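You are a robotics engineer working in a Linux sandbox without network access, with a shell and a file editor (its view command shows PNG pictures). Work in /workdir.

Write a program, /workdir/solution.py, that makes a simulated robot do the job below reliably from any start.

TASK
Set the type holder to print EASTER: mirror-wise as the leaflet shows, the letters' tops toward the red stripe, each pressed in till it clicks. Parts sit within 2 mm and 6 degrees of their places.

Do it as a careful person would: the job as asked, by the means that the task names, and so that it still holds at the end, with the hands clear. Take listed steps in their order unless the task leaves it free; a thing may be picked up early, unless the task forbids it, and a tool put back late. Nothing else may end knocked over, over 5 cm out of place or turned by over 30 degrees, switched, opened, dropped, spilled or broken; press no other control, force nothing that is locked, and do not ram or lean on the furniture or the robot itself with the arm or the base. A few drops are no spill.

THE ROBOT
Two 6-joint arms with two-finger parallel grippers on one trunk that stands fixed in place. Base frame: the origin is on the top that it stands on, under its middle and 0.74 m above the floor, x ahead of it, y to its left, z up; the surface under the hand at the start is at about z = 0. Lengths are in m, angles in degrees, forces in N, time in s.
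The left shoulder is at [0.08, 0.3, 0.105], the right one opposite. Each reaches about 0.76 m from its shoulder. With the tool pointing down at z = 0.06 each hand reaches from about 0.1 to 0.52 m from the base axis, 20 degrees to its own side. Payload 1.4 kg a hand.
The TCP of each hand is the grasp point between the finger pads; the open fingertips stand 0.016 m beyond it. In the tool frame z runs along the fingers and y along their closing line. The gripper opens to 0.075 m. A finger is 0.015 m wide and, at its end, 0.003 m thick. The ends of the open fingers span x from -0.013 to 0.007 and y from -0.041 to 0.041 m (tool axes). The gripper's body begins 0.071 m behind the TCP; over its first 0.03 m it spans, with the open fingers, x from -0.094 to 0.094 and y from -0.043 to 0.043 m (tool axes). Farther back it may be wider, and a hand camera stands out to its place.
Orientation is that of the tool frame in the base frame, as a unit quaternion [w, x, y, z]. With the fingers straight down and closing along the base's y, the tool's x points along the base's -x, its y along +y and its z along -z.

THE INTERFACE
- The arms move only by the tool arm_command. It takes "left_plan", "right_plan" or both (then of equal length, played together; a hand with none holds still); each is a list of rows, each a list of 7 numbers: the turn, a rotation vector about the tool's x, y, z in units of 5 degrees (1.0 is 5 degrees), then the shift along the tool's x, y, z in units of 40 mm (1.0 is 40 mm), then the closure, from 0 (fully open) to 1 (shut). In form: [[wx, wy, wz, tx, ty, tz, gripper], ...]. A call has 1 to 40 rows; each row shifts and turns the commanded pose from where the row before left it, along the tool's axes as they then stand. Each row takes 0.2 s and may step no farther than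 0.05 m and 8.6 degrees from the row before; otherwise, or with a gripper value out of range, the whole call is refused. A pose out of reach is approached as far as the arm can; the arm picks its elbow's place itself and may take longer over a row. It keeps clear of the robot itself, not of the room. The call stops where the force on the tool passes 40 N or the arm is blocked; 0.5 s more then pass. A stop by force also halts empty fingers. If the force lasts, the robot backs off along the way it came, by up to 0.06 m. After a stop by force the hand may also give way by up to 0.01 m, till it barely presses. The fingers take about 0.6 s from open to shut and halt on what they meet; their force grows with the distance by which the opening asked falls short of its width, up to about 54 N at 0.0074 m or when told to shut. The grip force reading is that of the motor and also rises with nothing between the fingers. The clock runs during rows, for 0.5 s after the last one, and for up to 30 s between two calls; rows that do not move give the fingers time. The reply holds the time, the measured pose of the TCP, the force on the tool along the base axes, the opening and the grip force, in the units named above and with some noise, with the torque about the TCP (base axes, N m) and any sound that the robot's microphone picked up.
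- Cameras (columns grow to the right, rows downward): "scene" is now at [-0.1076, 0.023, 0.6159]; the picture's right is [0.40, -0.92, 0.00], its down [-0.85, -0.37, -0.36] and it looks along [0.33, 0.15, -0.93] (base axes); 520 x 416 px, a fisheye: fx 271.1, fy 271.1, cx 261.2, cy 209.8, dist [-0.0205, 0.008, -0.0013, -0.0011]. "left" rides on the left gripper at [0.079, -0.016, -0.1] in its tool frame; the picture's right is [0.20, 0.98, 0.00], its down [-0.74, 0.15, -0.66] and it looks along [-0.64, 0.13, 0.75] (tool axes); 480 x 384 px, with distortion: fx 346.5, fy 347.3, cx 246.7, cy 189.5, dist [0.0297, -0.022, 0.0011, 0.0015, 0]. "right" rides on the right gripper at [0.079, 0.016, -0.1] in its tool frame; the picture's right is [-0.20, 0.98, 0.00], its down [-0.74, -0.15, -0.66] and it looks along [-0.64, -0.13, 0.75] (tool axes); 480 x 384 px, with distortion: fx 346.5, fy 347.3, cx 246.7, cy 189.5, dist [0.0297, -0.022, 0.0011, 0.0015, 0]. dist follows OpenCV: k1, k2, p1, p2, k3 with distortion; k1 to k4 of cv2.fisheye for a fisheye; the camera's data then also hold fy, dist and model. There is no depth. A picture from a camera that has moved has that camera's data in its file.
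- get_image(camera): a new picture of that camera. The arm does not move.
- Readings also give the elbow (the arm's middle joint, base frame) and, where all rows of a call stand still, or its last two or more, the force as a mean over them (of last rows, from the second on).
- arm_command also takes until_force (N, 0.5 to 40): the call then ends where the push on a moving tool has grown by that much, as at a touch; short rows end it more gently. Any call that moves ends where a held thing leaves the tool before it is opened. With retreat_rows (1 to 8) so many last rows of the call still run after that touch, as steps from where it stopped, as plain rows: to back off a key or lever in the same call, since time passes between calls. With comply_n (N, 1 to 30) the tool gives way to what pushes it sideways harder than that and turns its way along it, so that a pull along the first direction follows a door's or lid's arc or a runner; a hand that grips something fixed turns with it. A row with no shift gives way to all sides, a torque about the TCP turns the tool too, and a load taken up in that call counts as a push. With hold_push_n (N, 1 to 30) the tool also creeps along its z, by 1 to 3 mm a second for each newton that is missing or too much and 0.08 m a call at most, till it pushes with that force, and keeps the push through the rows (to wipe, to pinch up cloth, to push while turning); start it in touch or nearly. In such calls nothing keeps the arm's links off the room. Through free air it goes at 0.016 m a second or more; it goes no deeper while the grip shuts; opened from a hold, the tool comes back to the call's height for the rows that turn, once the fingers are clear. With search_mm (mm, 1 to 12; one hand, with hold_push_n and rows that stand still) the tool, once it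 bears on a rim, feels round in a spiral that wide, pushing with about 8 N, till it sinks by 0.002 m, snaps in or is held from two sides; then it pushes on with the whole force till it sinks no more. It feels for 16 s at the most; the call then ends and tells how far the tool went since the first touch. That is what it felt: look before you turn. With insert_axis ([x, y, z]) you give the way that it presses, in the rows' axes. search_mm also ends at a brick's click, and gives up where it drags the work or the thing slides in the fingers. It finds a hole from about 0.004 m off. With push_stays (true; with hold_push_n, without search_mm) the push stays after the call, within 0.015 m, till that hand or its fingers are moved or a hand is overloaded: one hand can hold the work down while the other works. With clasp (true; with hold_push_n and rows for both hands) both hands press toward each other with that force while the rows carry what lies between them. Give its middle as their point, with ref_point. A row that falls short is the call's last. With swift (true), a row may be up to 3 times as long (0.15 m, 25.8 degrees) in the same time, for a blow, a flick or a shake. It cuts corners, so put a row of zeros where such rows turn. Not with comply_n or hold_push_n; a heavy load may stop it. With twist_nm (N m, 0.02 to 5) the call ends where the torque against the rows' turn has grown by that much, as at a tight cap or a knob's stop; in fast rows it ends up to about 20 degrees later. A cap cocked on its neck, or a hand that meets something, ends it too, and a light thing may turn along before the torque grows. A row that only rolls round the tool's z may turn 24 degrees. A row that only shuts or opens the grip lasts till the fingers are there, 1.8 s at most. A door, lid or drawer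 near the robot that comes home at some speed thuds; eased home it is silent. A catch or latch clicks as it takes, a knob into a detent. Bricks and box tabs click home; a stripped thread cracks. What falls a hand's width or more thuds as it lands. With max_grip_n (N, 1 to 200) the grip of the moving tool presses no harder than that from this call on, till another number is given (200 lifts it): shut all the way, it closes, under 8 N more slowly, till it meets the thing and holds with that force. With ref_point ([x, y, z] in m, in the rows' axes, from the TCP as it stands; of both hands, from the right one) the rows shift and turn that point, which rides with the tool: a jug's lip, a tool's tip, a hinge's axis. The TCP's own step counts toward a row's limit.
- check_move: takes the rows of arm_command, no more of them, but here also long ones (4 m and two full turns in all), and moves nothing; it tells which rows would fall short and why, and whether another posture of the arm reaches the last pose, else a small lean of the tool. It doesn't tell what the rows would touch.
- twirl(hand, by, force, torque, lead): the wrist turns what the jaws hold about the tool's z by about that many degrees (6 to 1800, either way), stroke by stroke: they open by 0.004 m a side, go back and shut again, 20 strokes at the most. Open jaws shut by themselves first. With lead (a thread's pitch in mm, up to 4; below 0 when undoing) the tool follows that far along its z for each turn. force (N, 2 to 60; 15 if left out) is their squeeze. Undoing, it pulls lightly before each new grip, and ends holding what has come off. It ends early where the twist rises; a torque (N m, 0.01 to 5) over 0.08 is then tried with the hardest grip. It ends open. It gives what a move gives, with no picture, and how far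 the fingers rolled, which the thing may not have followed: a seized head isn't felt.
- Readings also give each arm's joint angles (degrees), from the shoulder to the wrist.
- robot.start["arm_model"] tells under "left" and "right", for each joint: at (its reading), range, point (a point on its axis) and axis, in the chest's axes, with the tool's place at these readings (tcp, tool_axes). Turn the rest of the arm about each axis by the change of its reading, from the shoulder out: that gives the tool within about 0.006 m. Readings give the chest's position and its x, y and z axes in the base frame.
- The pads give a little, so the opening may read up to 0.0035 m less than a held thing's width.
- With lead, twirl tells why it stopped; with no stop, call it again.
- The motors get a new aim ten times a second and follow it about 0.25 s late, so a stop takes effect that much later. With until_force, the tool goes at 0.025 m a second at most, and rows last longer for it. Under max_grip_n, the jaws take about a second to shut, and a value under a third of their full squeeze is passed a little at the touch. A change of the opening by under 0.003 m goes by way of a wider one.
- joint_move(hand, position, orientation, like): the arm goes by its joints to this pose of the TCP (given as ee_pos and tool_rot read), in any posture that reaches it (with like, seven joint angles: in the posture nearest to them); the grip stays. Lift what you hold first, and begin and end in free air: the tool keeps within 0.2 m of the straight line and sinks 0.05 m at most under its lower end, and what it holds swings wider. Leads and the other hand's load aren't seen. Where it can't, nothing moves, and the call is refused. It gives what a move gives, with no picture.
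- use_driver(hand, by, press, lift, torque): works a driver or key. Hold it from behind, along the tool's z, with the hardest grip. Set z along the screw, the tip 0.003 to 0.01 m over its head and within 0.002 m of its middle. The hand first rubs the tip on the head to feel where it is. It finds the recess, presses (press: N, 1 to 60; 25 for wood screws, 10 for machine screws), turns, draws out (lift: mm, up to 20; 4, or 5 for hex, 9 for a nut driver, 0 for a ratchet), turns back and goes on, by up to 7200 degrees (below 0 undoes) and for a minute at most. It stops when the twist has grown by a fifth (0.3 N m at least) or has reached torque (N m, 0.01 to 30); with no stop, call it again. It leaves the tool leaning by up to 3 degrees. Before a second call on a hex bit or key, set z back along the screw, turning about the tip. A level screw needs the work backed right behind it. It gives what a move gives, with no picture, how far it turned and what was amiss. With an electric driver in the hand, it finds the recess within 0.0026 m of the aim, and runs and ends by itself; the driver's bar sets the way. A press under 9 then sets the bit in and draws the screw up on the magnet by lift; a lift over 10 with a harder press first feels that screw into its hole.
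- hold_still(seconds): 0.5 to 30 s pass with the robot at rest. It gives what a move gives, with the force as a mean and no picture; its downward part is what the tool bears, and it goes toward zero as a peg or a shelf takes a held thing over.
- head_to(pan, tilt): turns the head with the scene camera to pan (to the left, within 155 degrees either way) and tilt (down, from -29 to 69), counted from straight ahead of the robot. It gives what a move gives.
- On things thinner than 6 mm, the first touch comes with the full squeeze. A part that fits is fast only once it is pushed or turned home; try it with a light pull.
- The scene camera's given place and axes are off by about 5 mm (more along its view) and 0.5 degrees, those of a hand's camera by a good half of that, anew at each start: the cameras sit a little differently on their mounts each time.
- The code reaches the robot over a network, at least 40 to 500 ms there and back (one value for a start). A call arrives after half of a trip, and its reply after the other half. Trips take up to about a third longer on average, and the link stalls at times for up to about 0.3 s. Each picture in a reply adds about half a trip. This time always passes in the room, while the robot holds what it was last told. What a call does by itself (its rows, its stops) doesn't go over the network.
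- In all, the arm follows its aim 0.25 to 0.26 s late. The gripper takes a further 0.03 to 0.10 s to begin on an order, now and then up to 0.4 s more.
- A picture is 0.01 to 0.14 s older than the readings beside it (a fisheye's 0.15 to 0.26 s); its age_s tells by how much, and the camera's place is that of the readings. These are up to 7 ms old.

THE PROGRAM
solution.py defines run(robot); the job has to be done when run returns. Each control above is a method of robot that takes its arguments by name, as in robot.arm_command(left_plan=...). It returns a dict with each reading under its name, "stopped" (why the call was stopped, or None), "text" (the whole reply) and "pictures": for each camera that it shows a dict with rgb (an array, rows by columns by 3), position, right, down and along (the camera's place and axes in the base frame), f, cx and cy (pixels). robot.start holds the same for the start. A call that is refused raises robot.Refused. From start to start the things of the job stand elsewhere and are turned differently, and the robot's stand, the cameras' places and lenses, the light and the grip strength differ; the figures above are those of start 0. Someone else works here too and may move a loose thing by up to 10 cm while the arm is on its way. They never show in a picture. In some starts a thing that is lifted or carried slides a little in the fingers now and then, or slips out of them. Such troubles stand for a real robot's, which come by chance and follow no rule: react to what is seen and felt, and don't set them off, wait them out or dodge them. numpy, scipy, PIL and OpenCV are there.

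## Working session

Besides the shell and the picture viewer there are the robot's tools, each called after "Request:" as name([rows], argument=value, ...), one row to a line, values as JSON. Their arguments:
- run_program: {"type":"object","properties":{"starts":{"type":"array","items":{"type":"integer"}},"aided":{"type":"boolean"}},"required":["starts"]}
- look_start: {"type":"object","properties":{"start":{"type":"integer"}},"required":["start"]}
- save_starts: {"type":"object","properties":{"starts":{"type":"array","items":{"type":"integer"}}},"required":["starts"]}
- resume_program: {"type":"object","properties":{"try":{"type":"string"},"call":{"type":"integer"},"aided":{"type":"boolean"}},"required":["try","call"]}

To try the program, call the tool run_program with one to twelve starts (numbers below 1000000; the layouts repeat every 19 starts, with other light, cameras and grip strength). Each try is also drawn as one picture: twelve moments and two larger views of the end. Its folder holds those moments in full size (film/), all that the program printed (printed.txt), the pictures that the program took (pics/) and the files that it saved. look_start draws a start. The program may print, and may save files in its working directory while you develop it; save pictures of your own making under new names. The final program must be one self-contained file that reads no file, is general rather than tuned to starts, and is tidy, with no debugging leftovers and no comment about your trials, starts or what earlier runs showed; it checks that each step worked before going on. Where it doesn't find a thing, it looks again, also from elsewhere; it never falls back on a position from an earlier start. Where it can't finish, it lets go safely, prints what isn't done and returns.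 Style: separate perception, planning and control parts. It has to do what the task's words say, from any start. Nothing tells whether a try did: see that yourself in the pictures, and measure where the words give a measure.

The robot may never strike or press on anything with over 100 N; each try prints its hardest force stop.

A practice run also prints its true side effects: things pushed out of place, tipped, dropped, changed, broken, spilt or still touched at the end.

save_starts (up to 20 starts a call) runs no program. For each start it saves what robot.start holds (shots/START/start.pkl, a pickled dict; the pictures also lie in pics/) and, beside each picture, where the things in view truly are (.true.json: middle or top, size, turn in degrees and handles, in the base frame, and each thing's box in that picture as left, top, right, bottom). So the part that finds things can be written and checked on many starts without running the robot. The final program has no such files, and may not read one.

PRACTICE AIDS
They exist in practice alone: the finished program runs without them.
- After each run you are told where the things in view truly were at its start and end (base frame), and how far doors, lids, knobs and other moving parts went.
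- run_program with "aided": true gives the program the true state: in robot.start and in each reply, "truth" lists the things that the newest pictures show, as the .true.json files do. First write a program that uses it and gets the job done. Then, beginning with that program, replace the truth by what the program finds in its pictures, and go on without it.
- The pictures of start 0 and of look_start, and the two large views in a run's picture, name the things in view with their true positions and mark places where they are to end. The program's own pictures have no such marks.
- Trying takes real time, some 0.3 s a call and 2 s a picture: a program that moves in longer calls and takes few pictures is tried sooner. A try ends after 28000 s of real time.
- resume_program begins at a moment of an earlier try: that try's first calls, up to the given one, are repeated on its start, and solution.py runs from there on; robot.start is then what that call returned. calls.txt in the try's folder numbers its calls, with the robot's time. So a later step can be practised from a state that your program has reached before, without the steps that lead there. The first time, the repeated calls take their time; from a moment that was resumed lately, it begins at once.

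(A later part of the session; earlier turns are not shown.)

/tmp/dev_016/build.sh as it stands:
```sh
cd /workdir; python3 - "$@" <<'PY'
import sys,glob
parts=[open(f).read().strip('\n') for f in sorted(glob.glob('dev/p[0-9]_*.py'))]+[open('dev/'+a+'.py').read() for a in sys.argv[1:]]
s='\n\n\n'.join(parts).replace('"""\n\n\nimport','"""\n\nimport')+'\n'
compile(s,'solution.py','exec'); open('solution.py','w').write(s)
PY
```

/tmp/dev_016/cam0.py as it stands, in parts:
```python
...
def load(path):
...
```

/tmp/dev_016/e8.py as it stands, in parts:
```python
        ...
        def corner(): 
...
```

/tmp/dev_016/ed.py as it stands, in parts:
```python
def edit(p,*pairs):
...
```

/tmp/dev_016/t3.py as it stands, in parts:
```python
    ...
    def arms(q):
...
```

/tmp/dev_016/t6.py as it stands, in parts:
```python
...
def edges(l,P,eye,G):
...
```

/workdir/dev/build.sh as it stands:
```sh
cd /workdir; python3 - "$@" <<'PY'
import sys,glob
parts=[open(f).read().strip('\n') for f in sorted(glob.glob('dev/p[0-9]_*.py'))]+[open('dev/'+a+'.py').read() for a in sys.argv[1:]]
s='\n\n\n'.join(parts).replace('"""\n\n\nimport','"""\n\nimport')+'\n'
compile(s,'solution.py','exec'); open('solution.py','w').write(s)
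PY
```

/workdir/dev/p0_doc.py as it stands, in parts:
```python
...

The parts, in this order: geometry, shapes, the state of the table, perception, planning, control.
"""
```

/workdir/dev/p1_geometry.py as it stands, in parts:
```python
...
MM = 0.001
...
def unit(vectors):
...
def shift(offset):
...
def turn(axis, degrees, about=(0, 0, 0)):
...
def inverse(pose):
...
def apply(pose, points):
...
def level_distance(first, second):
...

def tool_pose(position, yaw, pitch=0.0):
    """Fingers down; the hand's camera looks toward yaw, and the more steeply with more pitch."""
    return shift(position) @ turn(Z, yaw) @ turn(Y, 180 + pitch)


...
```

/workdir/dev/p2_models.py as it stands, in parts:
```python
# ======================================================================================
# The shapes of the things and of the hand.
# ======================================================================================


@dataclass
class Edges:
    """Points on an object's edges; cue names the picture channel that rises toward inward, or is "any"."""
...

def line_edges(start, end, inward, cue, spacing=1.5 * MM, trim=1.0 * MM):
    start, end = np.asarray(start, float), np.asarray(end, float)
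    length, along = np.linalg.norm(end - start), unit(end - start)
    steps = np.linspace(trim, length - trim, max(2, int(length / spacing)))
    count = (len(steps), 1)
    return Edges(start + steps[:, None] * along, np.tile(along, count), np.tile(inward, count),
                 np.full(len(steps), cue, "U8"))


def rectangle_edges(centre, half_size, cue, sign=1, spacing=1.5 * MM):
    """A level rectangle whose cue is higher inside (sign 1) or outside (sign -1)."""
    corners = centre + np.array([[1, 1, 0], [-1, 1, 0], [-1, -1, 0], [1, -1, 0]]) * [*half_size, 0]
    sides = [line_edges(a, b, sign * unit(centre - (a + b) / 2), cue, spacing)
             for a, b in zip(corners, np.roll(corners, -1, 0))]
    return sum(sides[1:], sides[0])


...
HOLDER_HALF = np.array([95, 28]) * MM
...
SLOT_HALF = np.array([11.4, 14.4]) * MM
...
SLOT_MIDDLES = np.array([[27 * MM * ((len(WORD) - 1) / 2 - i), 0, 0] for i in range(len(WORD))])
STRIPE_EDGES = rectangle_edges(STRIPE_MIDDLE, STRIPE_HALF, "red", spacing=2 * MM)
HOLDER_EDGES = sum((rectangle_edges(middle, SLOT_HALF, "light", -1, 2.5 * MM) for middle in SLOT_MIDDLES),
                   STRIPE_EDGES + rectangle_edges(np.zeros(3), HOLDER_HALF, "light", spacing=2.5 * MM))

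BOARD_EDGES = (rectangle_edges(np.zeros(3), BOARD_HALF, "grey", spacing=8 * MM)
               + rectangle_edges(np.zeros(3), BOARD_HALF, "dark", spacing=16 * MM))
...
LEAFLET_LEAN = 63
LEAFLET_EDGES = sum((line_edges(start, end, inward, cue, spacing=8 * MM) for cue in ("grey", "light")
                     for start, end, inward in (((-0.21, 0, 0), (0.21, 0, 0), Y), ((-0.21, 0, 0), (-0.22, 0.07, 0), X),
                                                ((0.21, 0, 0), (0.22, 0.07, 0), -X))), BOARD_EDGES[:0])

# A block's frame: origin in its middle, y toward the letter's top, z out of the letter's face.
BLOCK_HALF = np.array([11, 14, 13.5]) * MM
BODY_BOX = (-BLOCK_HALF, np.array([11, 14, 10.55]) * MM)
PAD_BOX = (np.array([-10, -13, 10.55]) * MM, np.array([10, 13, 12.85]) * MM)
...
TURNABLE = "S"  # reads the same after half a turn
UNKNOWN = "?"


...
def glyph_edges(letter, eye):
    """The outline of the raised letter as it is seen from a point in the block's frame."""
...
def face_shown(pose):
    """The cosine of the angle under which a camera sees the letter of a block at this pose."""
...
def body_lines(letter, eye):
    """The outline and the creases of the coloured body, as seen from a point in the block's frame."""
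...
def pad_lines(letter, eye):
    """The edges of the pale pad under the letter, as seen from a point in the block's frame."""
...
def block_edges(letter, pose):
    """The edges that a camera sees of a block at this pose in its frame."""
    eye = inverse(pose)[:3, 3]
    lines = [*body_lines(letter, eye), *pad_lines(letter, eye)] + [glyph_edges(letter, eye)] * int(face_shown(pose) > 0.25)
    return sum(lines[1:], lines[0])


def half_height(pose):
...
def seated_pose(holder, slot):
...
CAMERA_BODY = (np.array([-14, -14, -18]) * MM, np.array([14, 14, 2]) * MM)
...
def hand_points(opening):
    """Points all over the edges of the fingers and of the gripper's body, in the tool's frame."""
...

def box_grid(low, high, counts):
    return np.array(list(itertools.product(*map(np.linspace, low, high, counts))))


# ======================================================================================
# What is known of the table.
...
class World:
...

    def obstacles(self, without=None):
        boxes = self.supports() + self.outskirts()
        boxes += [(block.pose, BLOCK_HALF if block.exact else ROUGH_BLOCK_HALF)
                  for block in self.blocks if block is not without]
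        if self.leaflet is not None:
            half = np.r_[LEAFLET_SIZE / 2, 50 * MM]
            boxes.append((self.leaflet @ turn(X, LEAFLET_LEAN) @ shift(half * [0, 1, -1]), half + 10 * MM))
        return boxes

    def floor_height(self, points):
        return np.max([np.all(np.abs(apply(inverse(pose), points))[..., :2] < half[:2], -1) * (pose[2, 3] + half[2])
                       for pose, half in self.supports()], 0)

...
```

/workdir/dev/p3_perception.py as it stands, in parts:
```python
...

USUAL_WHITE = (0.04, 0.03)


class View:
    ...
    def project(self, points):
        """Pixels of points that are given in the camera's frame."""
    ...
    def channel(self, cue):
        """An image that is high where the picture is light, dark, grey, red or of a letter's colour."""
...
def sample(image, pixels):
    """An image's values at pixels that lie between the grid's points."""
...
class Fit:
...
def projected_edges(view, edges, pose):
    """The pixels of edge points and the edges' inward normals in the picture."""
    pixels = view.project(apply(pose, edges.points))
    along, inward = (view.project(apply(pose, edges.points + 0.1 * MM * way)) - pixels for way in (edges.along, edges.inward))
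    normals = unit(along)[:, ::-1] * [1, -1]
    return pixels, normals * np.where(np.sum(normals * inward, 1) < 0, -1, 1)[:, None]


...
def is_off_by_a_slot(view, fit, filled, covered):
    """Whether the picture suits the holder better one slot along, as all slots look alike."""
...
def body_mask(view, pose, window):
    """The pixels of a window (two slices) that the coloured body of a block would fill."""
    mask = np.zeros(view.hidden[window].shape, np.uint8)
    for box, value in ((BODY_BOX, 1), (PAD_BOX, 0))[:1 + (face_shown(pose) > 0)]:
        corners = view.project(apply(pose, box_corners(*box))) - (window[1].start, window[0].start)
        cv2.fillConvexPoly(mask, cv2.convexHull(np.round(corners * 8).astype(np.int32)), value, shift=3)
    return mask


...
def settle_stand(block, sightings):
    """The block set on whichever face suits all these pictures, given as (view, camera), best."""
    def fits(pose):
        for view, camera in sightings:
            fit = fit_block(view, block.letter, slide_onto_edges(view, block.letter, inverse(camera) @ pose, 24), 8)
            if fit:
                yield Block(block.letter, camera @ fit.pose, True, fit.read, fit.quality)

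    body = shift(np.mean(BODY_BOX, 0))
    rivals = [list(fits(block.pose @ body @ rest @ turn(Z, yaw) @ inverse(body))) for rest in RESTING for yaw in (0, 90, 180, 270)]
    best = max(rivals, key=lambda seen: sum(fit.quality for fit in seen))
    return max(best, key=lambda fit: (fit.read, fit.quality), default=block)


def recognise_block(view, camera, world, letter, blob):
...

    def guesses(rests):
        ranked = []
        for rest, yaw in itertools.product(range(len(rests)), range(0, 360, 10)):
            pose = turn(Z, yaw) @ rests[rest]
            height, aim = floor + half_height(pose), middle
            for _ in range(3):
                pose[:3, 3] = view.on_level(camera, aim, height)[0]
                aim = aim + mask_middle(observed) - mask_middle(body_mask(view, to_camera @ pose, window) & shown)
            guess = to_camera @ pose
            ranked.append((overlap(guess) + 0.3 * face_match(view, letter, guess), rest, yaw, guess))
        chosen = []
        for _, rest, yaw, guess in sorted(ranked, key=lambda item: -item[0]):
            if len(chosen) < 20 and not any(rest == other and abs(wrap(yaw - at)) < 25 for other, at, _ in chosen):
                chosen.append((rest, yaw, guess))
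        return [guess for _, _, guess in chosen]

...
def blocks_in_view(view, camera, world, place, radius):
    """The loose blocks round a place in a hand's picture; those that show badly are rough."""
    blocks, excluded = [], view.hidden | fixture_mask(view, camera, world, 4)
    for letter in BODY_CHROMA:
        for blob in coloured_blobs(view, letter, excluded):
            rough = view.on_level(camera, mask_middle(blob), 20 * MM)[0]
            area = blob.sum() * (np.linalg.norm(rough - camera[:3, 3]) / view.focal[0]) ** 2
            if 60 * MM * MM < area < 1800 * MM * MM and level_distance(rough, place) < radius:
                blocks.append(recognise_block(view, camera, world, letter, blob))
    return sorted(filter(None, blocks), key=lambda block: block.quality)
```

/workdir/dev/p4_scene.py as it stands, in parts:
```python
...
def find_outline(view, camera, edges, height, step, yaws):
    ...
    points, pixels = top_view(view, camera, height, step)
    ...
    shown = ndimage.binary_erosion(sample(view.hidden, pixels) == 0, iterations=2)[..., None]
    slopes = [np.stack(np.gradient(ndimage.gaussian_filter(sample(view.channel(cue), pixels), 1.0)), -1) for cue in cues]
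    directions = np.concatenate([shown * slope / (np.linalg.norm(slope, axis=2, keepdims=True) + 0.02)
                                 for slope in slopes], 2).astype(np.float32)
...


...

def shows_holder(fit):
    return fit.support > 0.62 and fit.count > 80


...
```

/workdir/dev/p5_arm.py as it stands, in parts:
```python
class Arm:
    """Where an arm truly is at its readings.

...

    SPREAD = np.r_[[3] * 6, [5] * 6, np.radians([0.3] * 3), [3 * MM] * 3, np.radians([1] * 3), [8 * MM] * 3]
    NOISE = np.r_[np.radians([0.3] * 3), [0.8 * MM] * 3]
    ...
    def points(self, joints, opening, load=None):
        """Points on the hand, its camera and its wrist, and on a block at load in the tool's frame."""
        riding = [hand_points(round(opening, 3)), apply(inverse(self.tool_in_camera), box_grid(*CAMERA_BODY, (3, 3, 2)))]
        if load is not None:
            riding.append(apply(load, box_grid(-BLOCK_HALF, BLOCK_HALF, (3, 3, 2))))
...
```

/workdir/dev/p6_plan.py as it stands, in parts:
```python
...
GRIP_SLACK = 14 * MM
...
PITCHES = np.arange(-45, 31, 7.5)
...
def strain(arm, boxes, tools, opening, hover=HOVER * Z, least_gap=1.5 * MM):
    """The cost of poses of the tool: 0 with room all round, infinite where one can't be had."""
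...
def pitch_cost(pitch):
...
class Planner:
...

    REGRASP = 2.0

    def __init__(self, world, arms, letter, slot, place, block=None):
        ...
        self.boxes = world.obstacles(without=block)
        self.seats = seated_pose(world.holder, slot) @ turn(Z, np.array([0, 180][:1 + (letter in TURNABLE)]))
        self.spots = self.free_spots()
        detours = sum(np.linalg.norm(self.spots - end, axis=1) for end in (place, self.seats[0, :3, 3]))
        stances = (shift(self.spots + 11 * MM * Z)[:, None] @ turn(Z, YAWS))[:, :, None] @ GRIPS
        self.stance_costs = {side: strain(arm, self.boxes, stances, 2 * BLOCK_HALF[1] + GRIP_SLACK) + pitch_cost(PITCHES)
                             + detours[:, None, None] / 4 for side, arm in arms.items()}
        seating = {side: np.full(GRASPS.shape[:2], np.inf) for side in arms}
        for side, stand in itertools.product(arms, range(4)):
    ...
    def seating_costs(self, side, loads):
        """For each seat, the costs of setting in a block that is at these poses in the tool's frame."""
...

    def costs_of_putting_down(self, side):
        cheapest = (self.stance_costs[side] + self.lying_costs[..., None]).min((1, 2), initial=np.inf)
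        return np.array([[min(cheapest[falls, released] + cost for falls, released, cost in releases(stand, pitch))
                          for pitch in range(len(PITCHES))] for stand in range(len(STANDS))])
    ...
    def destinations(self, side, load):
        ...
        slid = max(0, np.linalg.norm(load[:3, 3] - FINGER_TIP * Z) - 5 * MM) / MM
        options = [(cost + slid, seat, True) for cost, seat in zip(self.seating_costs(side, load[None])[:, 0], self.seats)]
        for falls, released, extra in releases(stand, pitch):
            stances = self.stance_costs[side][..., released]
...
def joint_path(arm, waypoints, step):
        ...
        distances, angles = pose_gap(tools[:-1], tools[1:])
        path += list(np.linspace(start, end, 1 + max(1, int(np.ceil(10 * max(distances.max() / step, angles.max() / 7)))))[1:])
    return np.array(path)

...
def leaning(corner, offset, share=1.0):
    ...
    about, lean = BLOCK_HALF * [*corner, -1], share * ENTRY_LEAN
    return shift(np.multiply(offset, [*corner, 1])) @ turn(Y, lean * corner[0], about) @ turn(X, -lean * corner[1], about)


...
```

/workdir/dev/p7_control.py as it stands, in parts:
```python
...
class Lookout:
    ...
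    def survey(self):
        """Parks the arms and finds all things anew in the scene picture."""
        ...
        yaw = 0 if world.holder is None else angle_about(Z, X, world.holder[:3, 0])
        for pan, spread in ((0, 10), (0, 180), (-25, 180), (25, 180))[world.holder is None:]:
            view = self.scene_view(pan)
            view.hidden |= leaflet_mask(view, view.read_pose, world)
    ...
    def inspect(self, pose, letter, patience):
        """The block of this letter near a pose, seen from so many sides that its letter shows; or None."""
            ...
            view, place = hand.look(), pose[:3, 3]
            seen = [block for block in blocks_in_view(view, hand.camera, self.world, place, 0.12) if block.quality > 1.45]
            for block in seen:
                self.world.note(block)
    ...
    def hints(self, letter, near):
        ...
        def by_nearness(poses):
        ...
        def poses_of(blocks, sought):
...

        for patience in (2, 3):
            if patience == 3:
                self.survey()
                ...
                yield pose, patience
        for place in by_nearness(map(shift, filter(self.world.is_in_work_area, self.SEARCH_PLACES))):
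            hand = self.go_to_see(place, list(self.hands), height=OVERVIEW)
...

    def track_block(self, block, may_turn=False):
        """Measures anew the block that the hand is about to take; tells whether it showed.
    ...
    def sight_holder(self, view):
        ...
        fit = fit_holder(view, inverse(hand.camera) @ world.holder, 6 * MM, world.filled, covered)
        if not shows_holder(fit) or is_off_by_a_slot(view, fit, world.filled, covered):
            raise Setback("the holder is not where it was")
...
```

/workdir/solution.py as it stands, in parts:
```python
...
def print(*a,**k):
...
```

```bash
cd /workdir && sed -n 55,125p runs/018_start99/dbg.txt | cut -c1-260
```

```text
  SLIDE_IN [1. 1.]
    #42 71s r 10 {'hold_push_n': 1.5} (318,-134,56 y90 p-6) F [0.9, 0.4, 2.1] gap 26.8 
   #43 holder 0.93 269 True
   block [-7.1  7.   0.1  0.8 -1.   7.9] load [-0.3  0.3 14.5] face 1.00
   corner [-1.  -2.9  5.1]
    #44 73s r 8 {'hold_push_n': 1.5} (321,-136,56 y90 p-6) F [-1.1, 0.1, 0.2] gap 26.8 
   #45 holder 0.93 277 True
   block [-7.2  7.3  0.2  0.9  0.8  7.6] load [-0.3  0.3 14.5] face 1.00
   corner [-1.1 -1.   4.7]
    #46 76s r 7 {'hold_push_n': 1.5} (322,-137,52 y90 p-7) F [-1.2, 1.7, 2.2] gap 26.8 
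   #47 holder 0.88 264 True
   block [-8.2  8.   0.3  1.1  1.   3.7] load [-0.3  0.3 14.5] face 1.00
   corner [-1.1 -1.1  0.5]
    #48 79s r 15 {'hold_push_n': 1.5} (318,-132,49 y90 p1) F [0.1, -1.2, 2.2] gap 27.1  heard: snap
  PRESS_HOME
    #49 82s r 10 {'hold_push_n': 10} (317,-132,49 y90 p1) F [-1.1, 0.2, 10.1] gap 27.1 
    #50 85s r 10 {'hold_push_n': 1.5} (317,-132,49 y90 p1) F [-1.7, -0.4, 4.7] gap 26.7 
    #51 86s r 2  (317,-133,50 y90 p1) F [0.6, -0.3, -0.1] gap 40.9 
    #52 88s r 5  (318,-133,73 y89 p2) F [-0.2, 0.1, -0.2] gap 40.9 
    #54 94s r 26  (217,-455,119 y-45 p0) F [1.1, 0.0, 0.7] gap 75.0 
   travel right (215,-456,120 y-45 p0) True [-0.4 -0.3 -0.2 -0.7  1.7  1.1]
   #55 holder 0.89 450 True
  survey [-90.3 317.  -64.3] True True T(457,-139) Y(391,-278) R(349,145) E(379,-231) A(251,-221) P(294,-216) S(535,-597) S(381,228) R(683,-552) R(279,581)
  FIND A 
    #58 100s r 15  (251,-225,85 y-45 p0) F [1.0, 0.1, 0.4] gap 75.0 
   travel right (252,-224,85 y-45 p0) True [-0.2  0.4 -0.2  0.9 -1.5 -0.5]
   #59 seen A+2.33[   0.4   -0.6   50.7  254.1 -223.2   21.9]
  PICK A 1
PRINT Setback with the A: no hand can take the A
    #61 107s r 15  (217,-454,122 y-45 p0) F [-0.3, -0.1, 0.1] gap 75.0 
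   travel right (215,-456,120 y-45 p0) True [ 0.1 -0.3  0.5  0.2  2.3 -1.8]
   #62 holder 0.83 422 True
  survey [-90.4 316.8 -64.2] True True T(457,-139) Y(391,-278) R(349,145) E(379,-231) A(251,-221) P(294,-216) S(535,-600) S(381,228) R(683,-552)
  FIND A 
    #65 113s r 15  (251,-223,85 y-45 p0) F [1.5, 1.2, -0.5] gap 75.0 
   travel right (252,-224,85 y-45 p0) True [ 0.1  0.2 -0.3  1.7 -0.6 -0.2]
   #66 seen A+2.35[   0.6   -0.6   50.7  254.1 -223.    21.7]
  PICK A 1
PRINT Setback with the A: no hand can take the A
    #68 121s r 15  (213,-458,119 y-45 p0) F [0.5, 0.7, -0.3] gap 75.0 
   travel right (215,-456,120 y-45 p0) True [-0.1 -0.2 -0.2  0.  -2.7  0.6]
   #69 holder 0.89 449 True
  survey [-90.4 316.9 -64.2] True True T(457,-139) Y(391,-278) R(349,145) E(379,-231) A(251,-221) P(294,-216) S(381,228) S(533,-602) R(683,-552)
  FIND A 
    #72 129s r 26  (252,-217,84 y89 p0) F [0.8, -0.2, 0.5] gap 75.0 
   travel right (252,-218,85 y90 p0) True [-0.2 -0.1  0.6 -0.4 -0.8  0.7]
   #73 seen A+2.27[  -1.8    0.9   49.8  254.2 -224.8   21.2] P+2.35[   1.8   -0.3  -90.5  298.9 -214.4   20. ]
  PICK A 1
    #75 138s r 14  (253,-224,72 y140 p8) F [0.1, -0.8, -0.1] gap 36.2 
   travel right (253,-223,69 y140 p7) True [ 0.4  0.  -0.3  0.6 -0.1 -2.5]
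   #76 follow A ('1.40', np.True_) [-1.4  1.1  0.5  0.9 -0.6 -0.2]
    #77 140s r 5 {'until_force': 12} (254,-223,37 y140 p8) F [0.4, -1.1, -0.5] gap 36.2 
   #78 follow A ('1.32', np.True_) [-1.2  1.3  0.1 -0.3 -0.   0.7]
    #79 142s r 2  (254,-223,37 y140 p8) F [-0.4, 0.4, 0.5] gap 21.1 
    #80 143s r 5  (254,-224,67 y140 p8) F [0.8, 0.1, -0.7] gap 21.1 
  DELIVER 1
   #81 follow A ('1.40', np.True_) [ 0.2 -0.9  0.1  0.8 -0.   0.1]
    #83 150s r 18  (180,-160,63 y60 p0) F [0.2, 1.1, 0.6] gap 21.1 
   travel right (180,-160,62 y60 p0) True [ 0.5 -0.1 -0.  -0.2 -0.3 -0.5]
  PUT_DOWN  
   #84 follow A ('1.42', np.True_) [ 0.1  0.1 -0.1  0.1  0.4 -0.7]
   #84 seen
    #85 152s r 4 {'until_force': 12} (179,-160,38 y60 p0) F [0.2, 0.2, -0.4] gap 21.1 
    #86 154s r 10 {'until_force': 4} (180,-160,31 y60 p0) F [0.1, 0.2, -0.1] gap 21.1 stopped in row 8 (right hand): the force on the tool changed by as much as was asked; the commanded pose now l
    #87 155s r 2  (179,-161,31 y60 p1) F [-0.8, -0.1, -0.5] gap 35.2 
    #88 157s r 5  (179,-161,62 y60 p1) F [0.5, 0.2, -0.1] gap 35.2 
  FIND A 
    #90 160s r 11  (181,-156,85 y90 p0) F [0.5, -0.5, -0.1] gap 75.1 
   travel right (180,-159,85 y90 p0) True [-0.1 -0.3  0.3 -2.3 -0.8  0.3]
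   #91 seen
    #93 168s r 28  (170,-132,87 y-59 p0) F [0.5, 1.0, 0.6] gap 75.1 
```

```bash
cd /workdir && sed -n 325,385p runs/018_start95/dbg.txt | cut -c1-240
```

```text
    #231 406s r 2 {'until_force': 12} (99,120,31 y-2 p0) F [1.0, -0.1, 0.2] gap 42.0 
   #232 follow E ('1.43', np.True_) [ 0.8  0.4 -0.6  0.  -0.   0. ]
    #233 408s r 2  (98,120,32 y-2 p0) F [0.2, -0.9, 0.4] gap 26.9 
    #234 410s r 5  (97,119,57 y-2 p0) F [-0.3, -0.3, -0.3] gap 26.9 
  DELIVER 4
   #235 follow E ('1.34', np.True_) [-0.8 -0.4 -0.   1.2 -1.6  1.5]
    #237 416s r 21  (268,22,83 y90 p-1) F [0.5, 0.5, -0.1] gap 26.9 
   travel right (268,23,80 y90 p0) True [ 0.1 -0.1 -0.   0.1  0.5 -2.9]
  SEAT  4 
    #238 417s r 3 {'until_force': 12} (269,22,81 y89 p-8) F [0.3, 0.5, -0.2] gap 26.9 
   #239 follow E ('1.35', np.True_) [-0.5  2.1  0.4 -0.4 -0.1  0.2]
   #239 holder 0.82 133 True
   block [ 6.2  9.5  0.6 -1.6  3.7 32.6] load [ 1.   0.3 14.4] face 1.00
    #240 418s r 2 {'until_force': 12} (265,20,86 y89 p-6) F [0.7, -0.7, 0.5] gap 26.9 
   #241 follow E ('1.35', np.True_) [ 0.1 -0.1 -0.   0.   0.  -0. ]
   #241 holder 0.80 130 True
   block [ 7.6  7.5 -0.3  0.8 -0.1 36.4] load [ 1.   0.3 14.4] face 1.00
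   steer True
    #242 420s r 4 {'until_force': 12} (266,22,65 y88 p-5) F [0.0, -0.8, 0.5] gap 26.9 
   #243 holder 0.84 133 True
   block [ 7.2  6.6 -1.3 -1.3  0.6 15.9] load [ 1.   0.3 14.4] face 1.00
   steer True
  SLIDE_IN [ 1. -1.]
    #244 423s r 10 {'hold_push_n': 1.5} (266,22,58 y88 p-5) F [0.1, -0.7, 3.5] gap 26.9 
   #245 holder 0.79 129 True
   block [ 7.5  6.9 -1.2 -2.1  1.1  9. ] load [ 1.   0.3 14.4] face 1.00
   corner [-4.1 -2.8  6.1]
    #246 426s r 10 {'hold_push_n': 1.5} (264,21,58 y88 p-6) F [0.4, 1.2, 2.5] gap 26.9 
   #247 holder 0.82 135 True
   block [ 8.5  8.4 -1.1 -1.4  0.8  8. ] load [ 1.   0.3 14.4] face 1.00
   corner [-3.9 -2.8  4.6]
    #248 429s r 10 {'hold_push_n': 1.5} (261,18,55 y88 p-7) F [2.7, 2.9, 0.9] gap 26.9 
   #249 holder 0.89 108 True
   block [ 9.   8.6 -0.4  1.7 -1.8  5.6] load [ 1.   0.3 14.4] face 1.00
   corner [-0.7 -0.5  2. ]
    #250 432s r 6 {'hold_push_n': 1.5} (263,16,54 y88 p-8) F [2.0, 2.4, 1.3] gap 26.9 
   #251 holder 0.63 74 False
PRINT Setback with the E: the holder is not where it was
    #253 439s r 29  (208,-465,139 y-45 p0) F [-0.3, -1.1, 0.0] gap 26.9 
    #254 440s r 4  (215,-456,121 y-45 p0) F [0.9, -1.4, 0.4] gap 26.9 
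   travel right (216,-456,120 y-45 p0) True [-0.2 -0.1  0.2  0.6 -0.3 -1. ]
   #255 holder 0.99 266 True
  survey [-90.5 268.  -20. ] True True E(261,-533) R(292,150) Y(341,-238) R(646,-519) P(244,-173) S(505,-542) R(683,-567)
  DELIVER 4
   #257 follow E ('1.40', np.True_) [ 0.7 -0.8 -0.4  0.1  0.2 -0.2]
    #259 450s r 28  (269,23,81 y89 p0) F [0.5, -0.9, 0.2] gap 26.9 
   travel right (268,22,80 y90 p1) True [ 0.1 -0.3  0.4 -1.3 -0.4 -0.8]
  SEAT  4 
    #260 451s r 3 {'until_force': 12} (268,21,81 y89 p-6) F [1.0, -0.2, 0.5] gap 26.9 
   #261 follow E ('1.35', np.True_) [-0.4  0.7  0.3 -0.1 -0.1  0.1]
   #261 holder 0.81 130 True
   block [ 6.2  7.6 -0.1 -0.4  3.7 32. ] load [ 1.   0.2 14.5] face 1.00
    #262 452s r 2 {'until_force': 12} (265,20,83 y89 p-5) F [0.9, 1.8, 0.7] gap 26.9 
   #263 follow E ('1.35', np.True_) [-0.3  0.   0.1  0.1 -0.1  0.2]
   #263 holder 0.80 130 True
   block [ 6.8  7.  -0.4  0.8  0.2 33.3] load [ 1.1  0.3 14.3] face 1.00
   steer True
    #264 454s r 3 {'until_force': 12} (265,20,67 y89 p-6) F [-0.1, 0.1, 0.2] gap 26.9 
   #265 holder 0.77 121 True
   block [ 7.1  6.  -0.6 -0.5  0.8 17.4] load [ 1.1  0.3 14.3] face 1.00
    #266 456s r 2 {'until_force': 12} (265,20,62 y89 p-6) F [-0.4, -0.4, -0.1] gap 26.9 
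```

```bash
cd /workdir/dev && cat ovh.py && python3 ovh.py 018_start95:249 018_start95:251
```

```text
from ov2 import *
ims=[]; s=2
for a in sys.argv[1:]:
    run,n=a.split(':'); st,log=load(run); e=entry(log,int(n)); v=view_of(e); I=bgr(v,s); w=world_of(e)
    covered=v.outline(apply(e['load']['pose'],BLOCK_CORNERS),4) if e['load'] else 0
    G=inverse(e['camera'])@w.holder
    f=fit_holder(v,G,6*MM,w.filled,covered); print(a,round(f.support,2),f.count,tw(inverse(G)@f.pose))
    for P,c in ((G,(255,0,0)),(f.pose,(0,255,0))):
        ed=holder_edges(v,w.filled,P); pts=apply(P,ed.points); ok=sample(v.hidden|covered,v.project(pts))==0
        draw(v,pts[ok],I,s,c)
    cv2.putText(I,a,(3,16),0,0.6,(0,0,255),2); ims.append(I)
mont(ims,'/workdir/view/m.png',2)
018_start95:249 0.89 108 [-0.29 -0.06 -0.56 -0.67  0.1   1.35]
018_start95:251 0.63 74 [ 0.06 -0.34  1.42  1.34  1.11  1.04]
```

View /workdir/view/m.png

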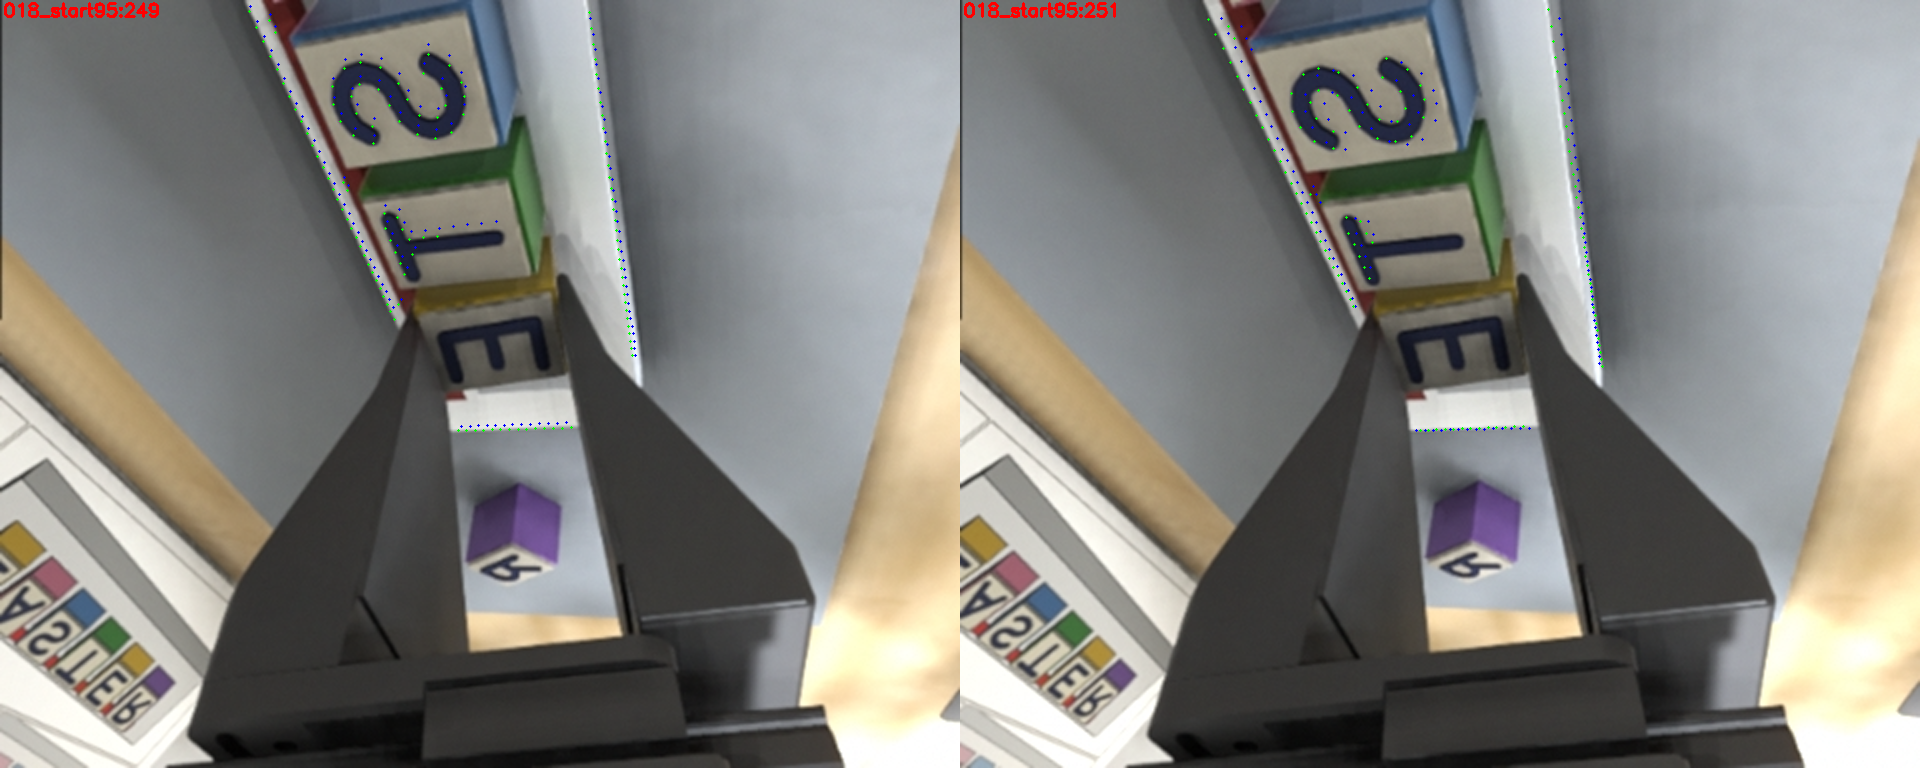

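```bash
cd /workdir && rm -rf /tmp/dev_019 && cp -r dev /tmp/dev_019 && cat dev/ed.py && sh dev/build.sh && awk 'length>120{print FILENAME": "FNR": "length}' dev/p[0-9]_*.py && python3 - <<'E'
import ast,re
s=open('/workdir/solution.py').read()
t=ast.parse(s)
names=set()
for n in ast.walk(t):
    if isinstance(n,(ast.FunctionDef,ast.ClassDef)): names.add(n.name)
    if isinstance(n,ast.Assign):
        for x in n.targets:
            for y in ast.walk(x):
                if isinstance(y,ast.Name): names.add(y.id)
                if isinstance(y,ast.Attribute): names.add(y.attr)
for n in sorted(names):
    if len(re.findall(r'\b'+n+r'\b',s))<2: print('unused',n)
print([n.name for n in ast.walk(t) if isinstance(n,(ast.FunctionDef,ast.ClassDef)) and not ast.get_docstring(n) and n.end_lineno-n.lineno>7])
E
sh dev/build.sh dbg; cat dev/t14.py | head -60
```

```text
def edit(p,*pairs):
    p='/workdir/dev/'+p; s=open(p).read()
    for old,new in pairs:
        if isinstance(old,tuple): a=s.index(old[0]); b=s.index(old[1],a) if old[1] else len(s); s=s[:a]+new+s[b:]
        else:
            assert s.count(old)==1,(p,old,s.count(old)); s=s.replace(old,new)
    open(p,'w').write(s)
dev/p2_models.py: 187: 123
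dev/p3_perception.py: 119: 126
dev/p3_perception.py: 359: 131
dev/p4_scene.py: 20: 121
dev/p5_arm.py: 61: 121
dev/p6_plan.py: 71: 121
dev/p6_plan.py: 129: 123
dev/p6_plan.py: 190: 127
dev/p6_plan.py: 241: 122
dev/p7_control.py: 283: 122
unused __add__
unused __getitem__
['__init__', '__init__', 'guesses', '__init__', '__init__', '__init__', 'run', 'pick', 'put_down', 'run']
from common import *
def setup(s):
    st=pickle.load(open(f'shots/{s}/start.pkl','rb'))
    arms={}
    for h in ('right','left'):
        arms[h]=Arm(Kinematics(st['arm_model'][h],shift(st['chest position'])),inverse(toolpose(st,h))@View(st['pictures'][h]).read_pose)
    T=truth_of(s); H=true_holder(s)
    L=[x for x in T if 'stamp' in x['name']][0]; L=shift([*L['centre'][:2],0])@turn(Z,L['yaw'])@shift([0,-0.0965,0])
    w=World(H,shift([H[0,3]+.025,H[1,3],.006])@turn(Z,-90),L)
    for f in ('scene','left','right'):
        for t in json.load(open(f'shots/{s}/pics/000_{f}.true.json'))['things']:
            if t['name'].endswith('block') and not any(np.linalg.norm(b.place-t['centre'])<.005 for b in w.blocks):
                P=shift(t['centre'])@turn(Z,t['yaw'])
                if t['tilt']>45: P=P@RESTING[1]
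                w.blocks.append(Block(t['name'][7].upper(),P,True,True))
    return arms,w
def desc(T):
    yaw=angle_about(Z,Y,T[:3,1]); return '(%.2f,%.2f y%d p%d)'%(T[0,3],T[1,3],round(yaw),round(angle_about(T[:3,1],-Z,T[:3,2])))
if __name__=='__main__':
  for s in map(int,sys.argv[1:]):
    arms,w=setup(s); t0=time.time(); n=0
    print('start',s)
    for slot,l in enumerate(WORD):
        c=[b for b in w.blocks if b.letter==l]
        if not c: print('  ',l,'unseen'); w.filled.add(slot); continue
        b=min(c,key=lambda b:b.place[1]); out=[]
        for i in range(6):
            p=Planner(w,arms,l,slot,b.place,b); g=Chooser().ranked(p.grasps(b)); n+=1
            if not g: out.append('NO GRASP '+str(b.place)); w.blocks.remove(b); break
            side,G,up=g[0]; w.blocks.remove(b)
            P,seat=Chooser().ranked(p.destinations(side,inverse(G)))[0]
            r=next(plan_routes(arms[side],w,arms[side].joints(shift(HOVER*up)@b.pose@G),arms[side].joints(shift(HOVER*Z)@P@G),0.028,inverse(G)),None)
            out.append(side[0]+desc(b.pose@G)+'>'+('SEAT' if seat else '')+desc(P@G)+(' NOROUTE' if r is None else ''))
            if seat: break
            yaw=angle_about(Z,Y,(P@G)[:3,1]); P=shift(P[:3,3])@turn(Z,yaw)@STANDS[stand_index(turn(Z,-yaw)@P)]; P[2,3]=w.floor_height(P[:3,3])+half_height(P)
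            b=Block(l,P,True,True); w.blocks.append(b)
        w.filled.add(slot); print('  ',l,' '.join(out))
    print('  ',n,'picks %.1fs'%(time.time()-t0))
```

```bash
cd /workdir/dev && cat > /tmp/e1.py <<'E'
import sys; sys.path.insert(0,'/workdir/dev')
from ed import edit
edit('p0_doc.py',("The parts, in this order: geometry, shapes, the state of the table, perception, planning, control.",
 "The parts, in this order: geometry, shapes, the state of the table, perception, the arms' errors,\nplanning, control."))
edit('p2_models.py',
 ("""    lines = [*body_lines(letter, eye), *pad_lines(letter, eye)] + [glyph_edges(letter, eye)] * int(face_shown(pose) > 0.25)
""","""    lines = [*body_lines(letter, eye), *pad_lines(letter, eye)]
    if face_shown(pose) > 0.25:
        lines.append(glyph_edges(letter, eye))
"""),
 ("""LEAFLET_EDGES = sum((line_edges(start, end, inward, cue, spacing=8 * MM) for cue in ("grey", "light")
                     for start, end, inward in (((-0.21, 0, 0), (0.21, 0, 0), Y), ((-0.21, 0, 0), (-0.22, 0.07, 0), X),
                                                ((0.21, 0, 0), (0.22, 0.07, 0), -X))), BOARD_EDGES[:0])
""","""LEAFLET_FOOT = [((-0.21, 0, 0), (0.21, 0, 0), Y), ((-0.21, 0, 0), (-0.22, 0.07, 0), X),
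                ((0.21, 0, 0), (0.22, 0.07, 0), -X)]
LEAFLET_EDGES = joined(line_edges(*line, cue, spacing=8 * MM) for cue in ("grey", "light") for line in LEAFLET_FOOT)
"""),
 ("""def line_edges(""","""def joined(parts):
    return functools.reduce(Edges.__add__, parts)


def line_edges("""),
 ("""    sides = [line_edges(a, b, sign * unit(centre - (a + b) / 2), cue, spacing)
             for a, b in zip(corners, np.roll(corners, -1, 0))]
    return sum(sides[1:], sides[0])
""","""    return joined(line_edges(a, b, sign * unit(centre - (a + b) / 2), cue, spacing)
                  for a, b in zip(corners, np.roll(corners, -1, 0)))
"""),
 ("    return sum(lines[1:], lines[0])\n","    return joined(lines)\n"),
 ("""HOLDER_EDGES = sum((rectangle_edges(middle, SLOT_HALF, "light", -1, 2.5 * MM) for middle in SLOT_MIDDLES),
                   STRIPE_EDGES + rectangle_edges(np.zeros(3), HOLDER_HALF, "light", spacing=2.5 * MM))
""","""HOLDER_EDGES = (STRIPE_EDGES + rectangle_edges(np.zeros(3), HOLDER_HALF, "light", spacing=2.5 * MM)
                + joined(rectangle_edges(middle, SLOT_HALF, "light", -1, 2.5 * MM) for middle in SLOT_MIDDLES))
"""),
 ("""def box_grid(low, high, counts):
    return np.array(list(itertools.product(*map(np.linspace, low, high, counts))))


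""",""),
 ("""    def obstacles(self, without=None):
""","""    def obstacles(self, without=None):
        \"\"\"All that a hand must keep clear of, as boxes.\"\"\"
"""),
 ("""    def floor_height(self, points):
""","""    def floor_height(self, points):
        \"\"\"The height of the highest support at each point.\"\"\"
"""),
 ("""UNKNOWN = "?"
""","""UNKNOWN = "?"  # the letter of a block whose colour did not show
"""),
)
edit('p1_geometry.py',("""def tool_pose(""","""def box_grid(low, high, counts):
    return np.array(list(itertools.product(*map(np.linspace, low, high, counts))))


def tool_pose("""))
edit('p3_perception.py',
 ("""    along, inward = (view.project(apply(pose, edges.points + 0.1 * MM * way)) - pixels for way in (edges.along, edges.inward))
""","""    along, inward = (view.project(apply(pose, edges.points + 0.1 * MM * way)) - pixels
                     for way in (edges.along, edges.inward))
"""),
 ("""    rivals = [list(fits(block.pose @ body @ rest @ turn(Z, yaw) @ inverse(body))) for rest in RESTING for yaw in (0, 90, 180, 270)]
""","""    rivals = [list(fits(block.pose @ body @ rest @ turn(Z, yaw) @ inverse(body)))
              for rest in RESTING for yaw in (0, 90, 180, 270)]
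"""),
 ("""    for box, value in ((BODY_BOX, 1), (PAD_BOX, 0))[:1 + (face_shown(pose) > 0)]:
""","""    layers = [(BODY_BOX, 1), (PAD_BOX, 0)] if face_shown(pose) > 0 else [(BODY_BOX, 1)]
    for box, value in layers:
"""),
 ("""    def guesses(rests):
""","""    def guesses(rests):
        \"\"\"The likeliest poses in the camera's frame for a block that rests in one of these ways.\"\"\"
"""),
 ('''    """The loose blocks round a place in a hand's picture; those that show badly are rough."""''',
  '''    """The loose blocks round a place in a hand's picture, the best seen last."""'''),
 ("USUAL_WHITE = (0.04, 0.03)\n","USUAL_WHITE = (0.04, 0.03)  # the chroma of grey things, till a camera's own is measured\n"),
)
edit('p4_scene.py',
 ("""    slopes = [np.stack(np.gradient(ndimage.gaussian_filter(sample(view.channel(cue), pixels), 1.0)), -1) for cue in cues]
""","""    images = [ndimage.gaussian_filter(sample(view.channel(cue), pixels), 1.0) for cue in cues]
    slopes = [np.stack(np.gradient(image), -1) for image in images]
"""),
 ("""def shows_holder(fit):
    return fit.support > 0.62 and fit.count > 80
""","""def shows_holder(fit, expected=False):
    \"\"\"Whether a fit is good enough; less will do where the holder was just seen, as the hand hides much of it.\"\"\"
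    least_support, least_count = (0.56, 55) if expected else (0.62, 80)
    return fit.support > least_support and fit.count > least_count
"""))
edit('p5_arm.py',
 ("class Arm:\n","""# ======================================================================================
# The arms' errors.
# ======================================================================================


class Arm:
"""),
 ("""    SPREAD = np.r_""","""    # The usual size of each of these errors, and that of a sighting's noise.
    SPREAD = np.r_"""),
 ("""        riding = [hand_points(round(opening, 3)), apply(inverse(self.tool_in_camera), box_grid(*CAMERA_BODY, (3, 3, 2)))]
""","""        camera = apply(inverse(self.tool_in_camera), box_grid(*CAMERA_BODY, (3, 3, 2)))
        riding = [hand_points(round(opening, 3)), camera]
"""))
edit('p6_plan.py',
 ("""        self.seats = seated_pose(world.holder, slot) @ turn(Z, np.array([0, 180][:1 + (letter in TURNABLE)]))
""","""        self.seats = seated_pose(world.holder, slot) @ turn(Z, np.array([0, 180] if letter in TURNABLE else [0]))
"""),
 ("""        self.stance_costs = {side: strain(arm, self.boxes, stances, 2 * BLOCK_HALF[1] + GRIP_SLACK) + pitch_cost(PITCHES)
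                             + detours[:, None, None] / 4 for side, arm in arms.items()}
""","""        self.stance_costs = {side: strain(arm, self.boxes, stances, 2 * BLOCK_HALF[1] + GRIP_SLACK)
                             + pitch_cost(PITCHES) + detours[:, None, None] / 4 for side, arm in arms.items()}
"""),
 ("""        options = [(cost + slid, seat, True) for cost, seat in zip(self.seating_costs(side, load[None])[:, 0], self.seats)]
""","""        seating = self.seating_costs(side, load[None])[:, 0]
        options = [(cost + slid, seat, True) for cost, seat in zip(seating, self.seats)]
"""),
 ("""        path += list(np.linspace(start, end, 1 + max(1, int(np.ceil(10 * max(distances.max() / step, angles.max() / 7)))))[1:])
""","""        steps = max(1, int(np.ceil(10 * max(distances.max() / step, angles.max() / 7))))
        path += list(np.linspace(start, end, 1 + steps)[1:])
"""),
 ("""    return shift(np.multiply(offset, [*corner, 1])) @ turn(Y, lean * corner[0], about) @ turn(X, -lean * corner[1], about)
""","""    tilt = turn(Y, lean * corner[0], about) @ turn(X, -lean * corner[1], about)
    return shift(np.multiply(offset, [*corner, 1])) @ tilt
"""),
 ("""    def costs_of_putting_down(self, side):
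""","""    def costs_of_putting_down(self, side):
        \"\"\"By the stand and the pitch of the grasp in which this hand holds the block.\"\"\"
"""),
 ("    REGRASP = 2.0\n","    REGRASP = 2.0  # the cost of putting the block down and taking it anew\n"),
)
edit('p7_control.py',
 ("""        for pan, spread in ((0, 10), (0, 180), (-25, 180), (25, 180))[world.holder is None:]:
""","""        searches = [] if world.holder is None else [(0, 10)]
        for pan, spread in searches + [(0, 180), (-25, 180), (25, 180)]:
"""),
 ("""            seen = [block for block in blocks_in_view(view, hand.camera, self.world, place, 0.12) if block.quality > 1.45]
""","""            seen = blocks_in_view(view, hand.camera, self.world, place, 0.12)
            seen = [block for block in seen if block.quality > 1.45]
"""),
 (("""        for patience in (2, 3):
""","""        for place in by_nearness(map(shift"""),"""        def likely_poses():
            return poses_of(self.world.blocks, letter) + poses_of(self.world.blocks, UNKNOWN)

        yield from ((pose, 2) for pose in likely_poses())
        self.survey()
        yield from ((pose, 3) for pose in likely_poses())
"""),
 ("""    def track_block(""","""    def inspect_neighbours(self, block):
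        \"\"\"Looks closely at the blocks next to this one whose poses are known only roughly.\"\"\"
        for other in list(self.world.blocks):
            if not other.exact and other in self.world.blocks and level_distance(other.place, block.place) < 60 * MM:
                self.inspect(other.pose, other.letter, 1)

    def track_block("""),
 ("if not shows_holder(fit) or is_off_by_a_slot(","if not shows_holder(fit, expected=True) or is_off_by_a_slot("),
)
E
python3 /tmp/e1.py; cd /workdir; sh dev/build.sh; awk 'length>120{print FILENAME": "FNR": "length}' dev/p[0-9]_*.py
```

```text
(no output)
```

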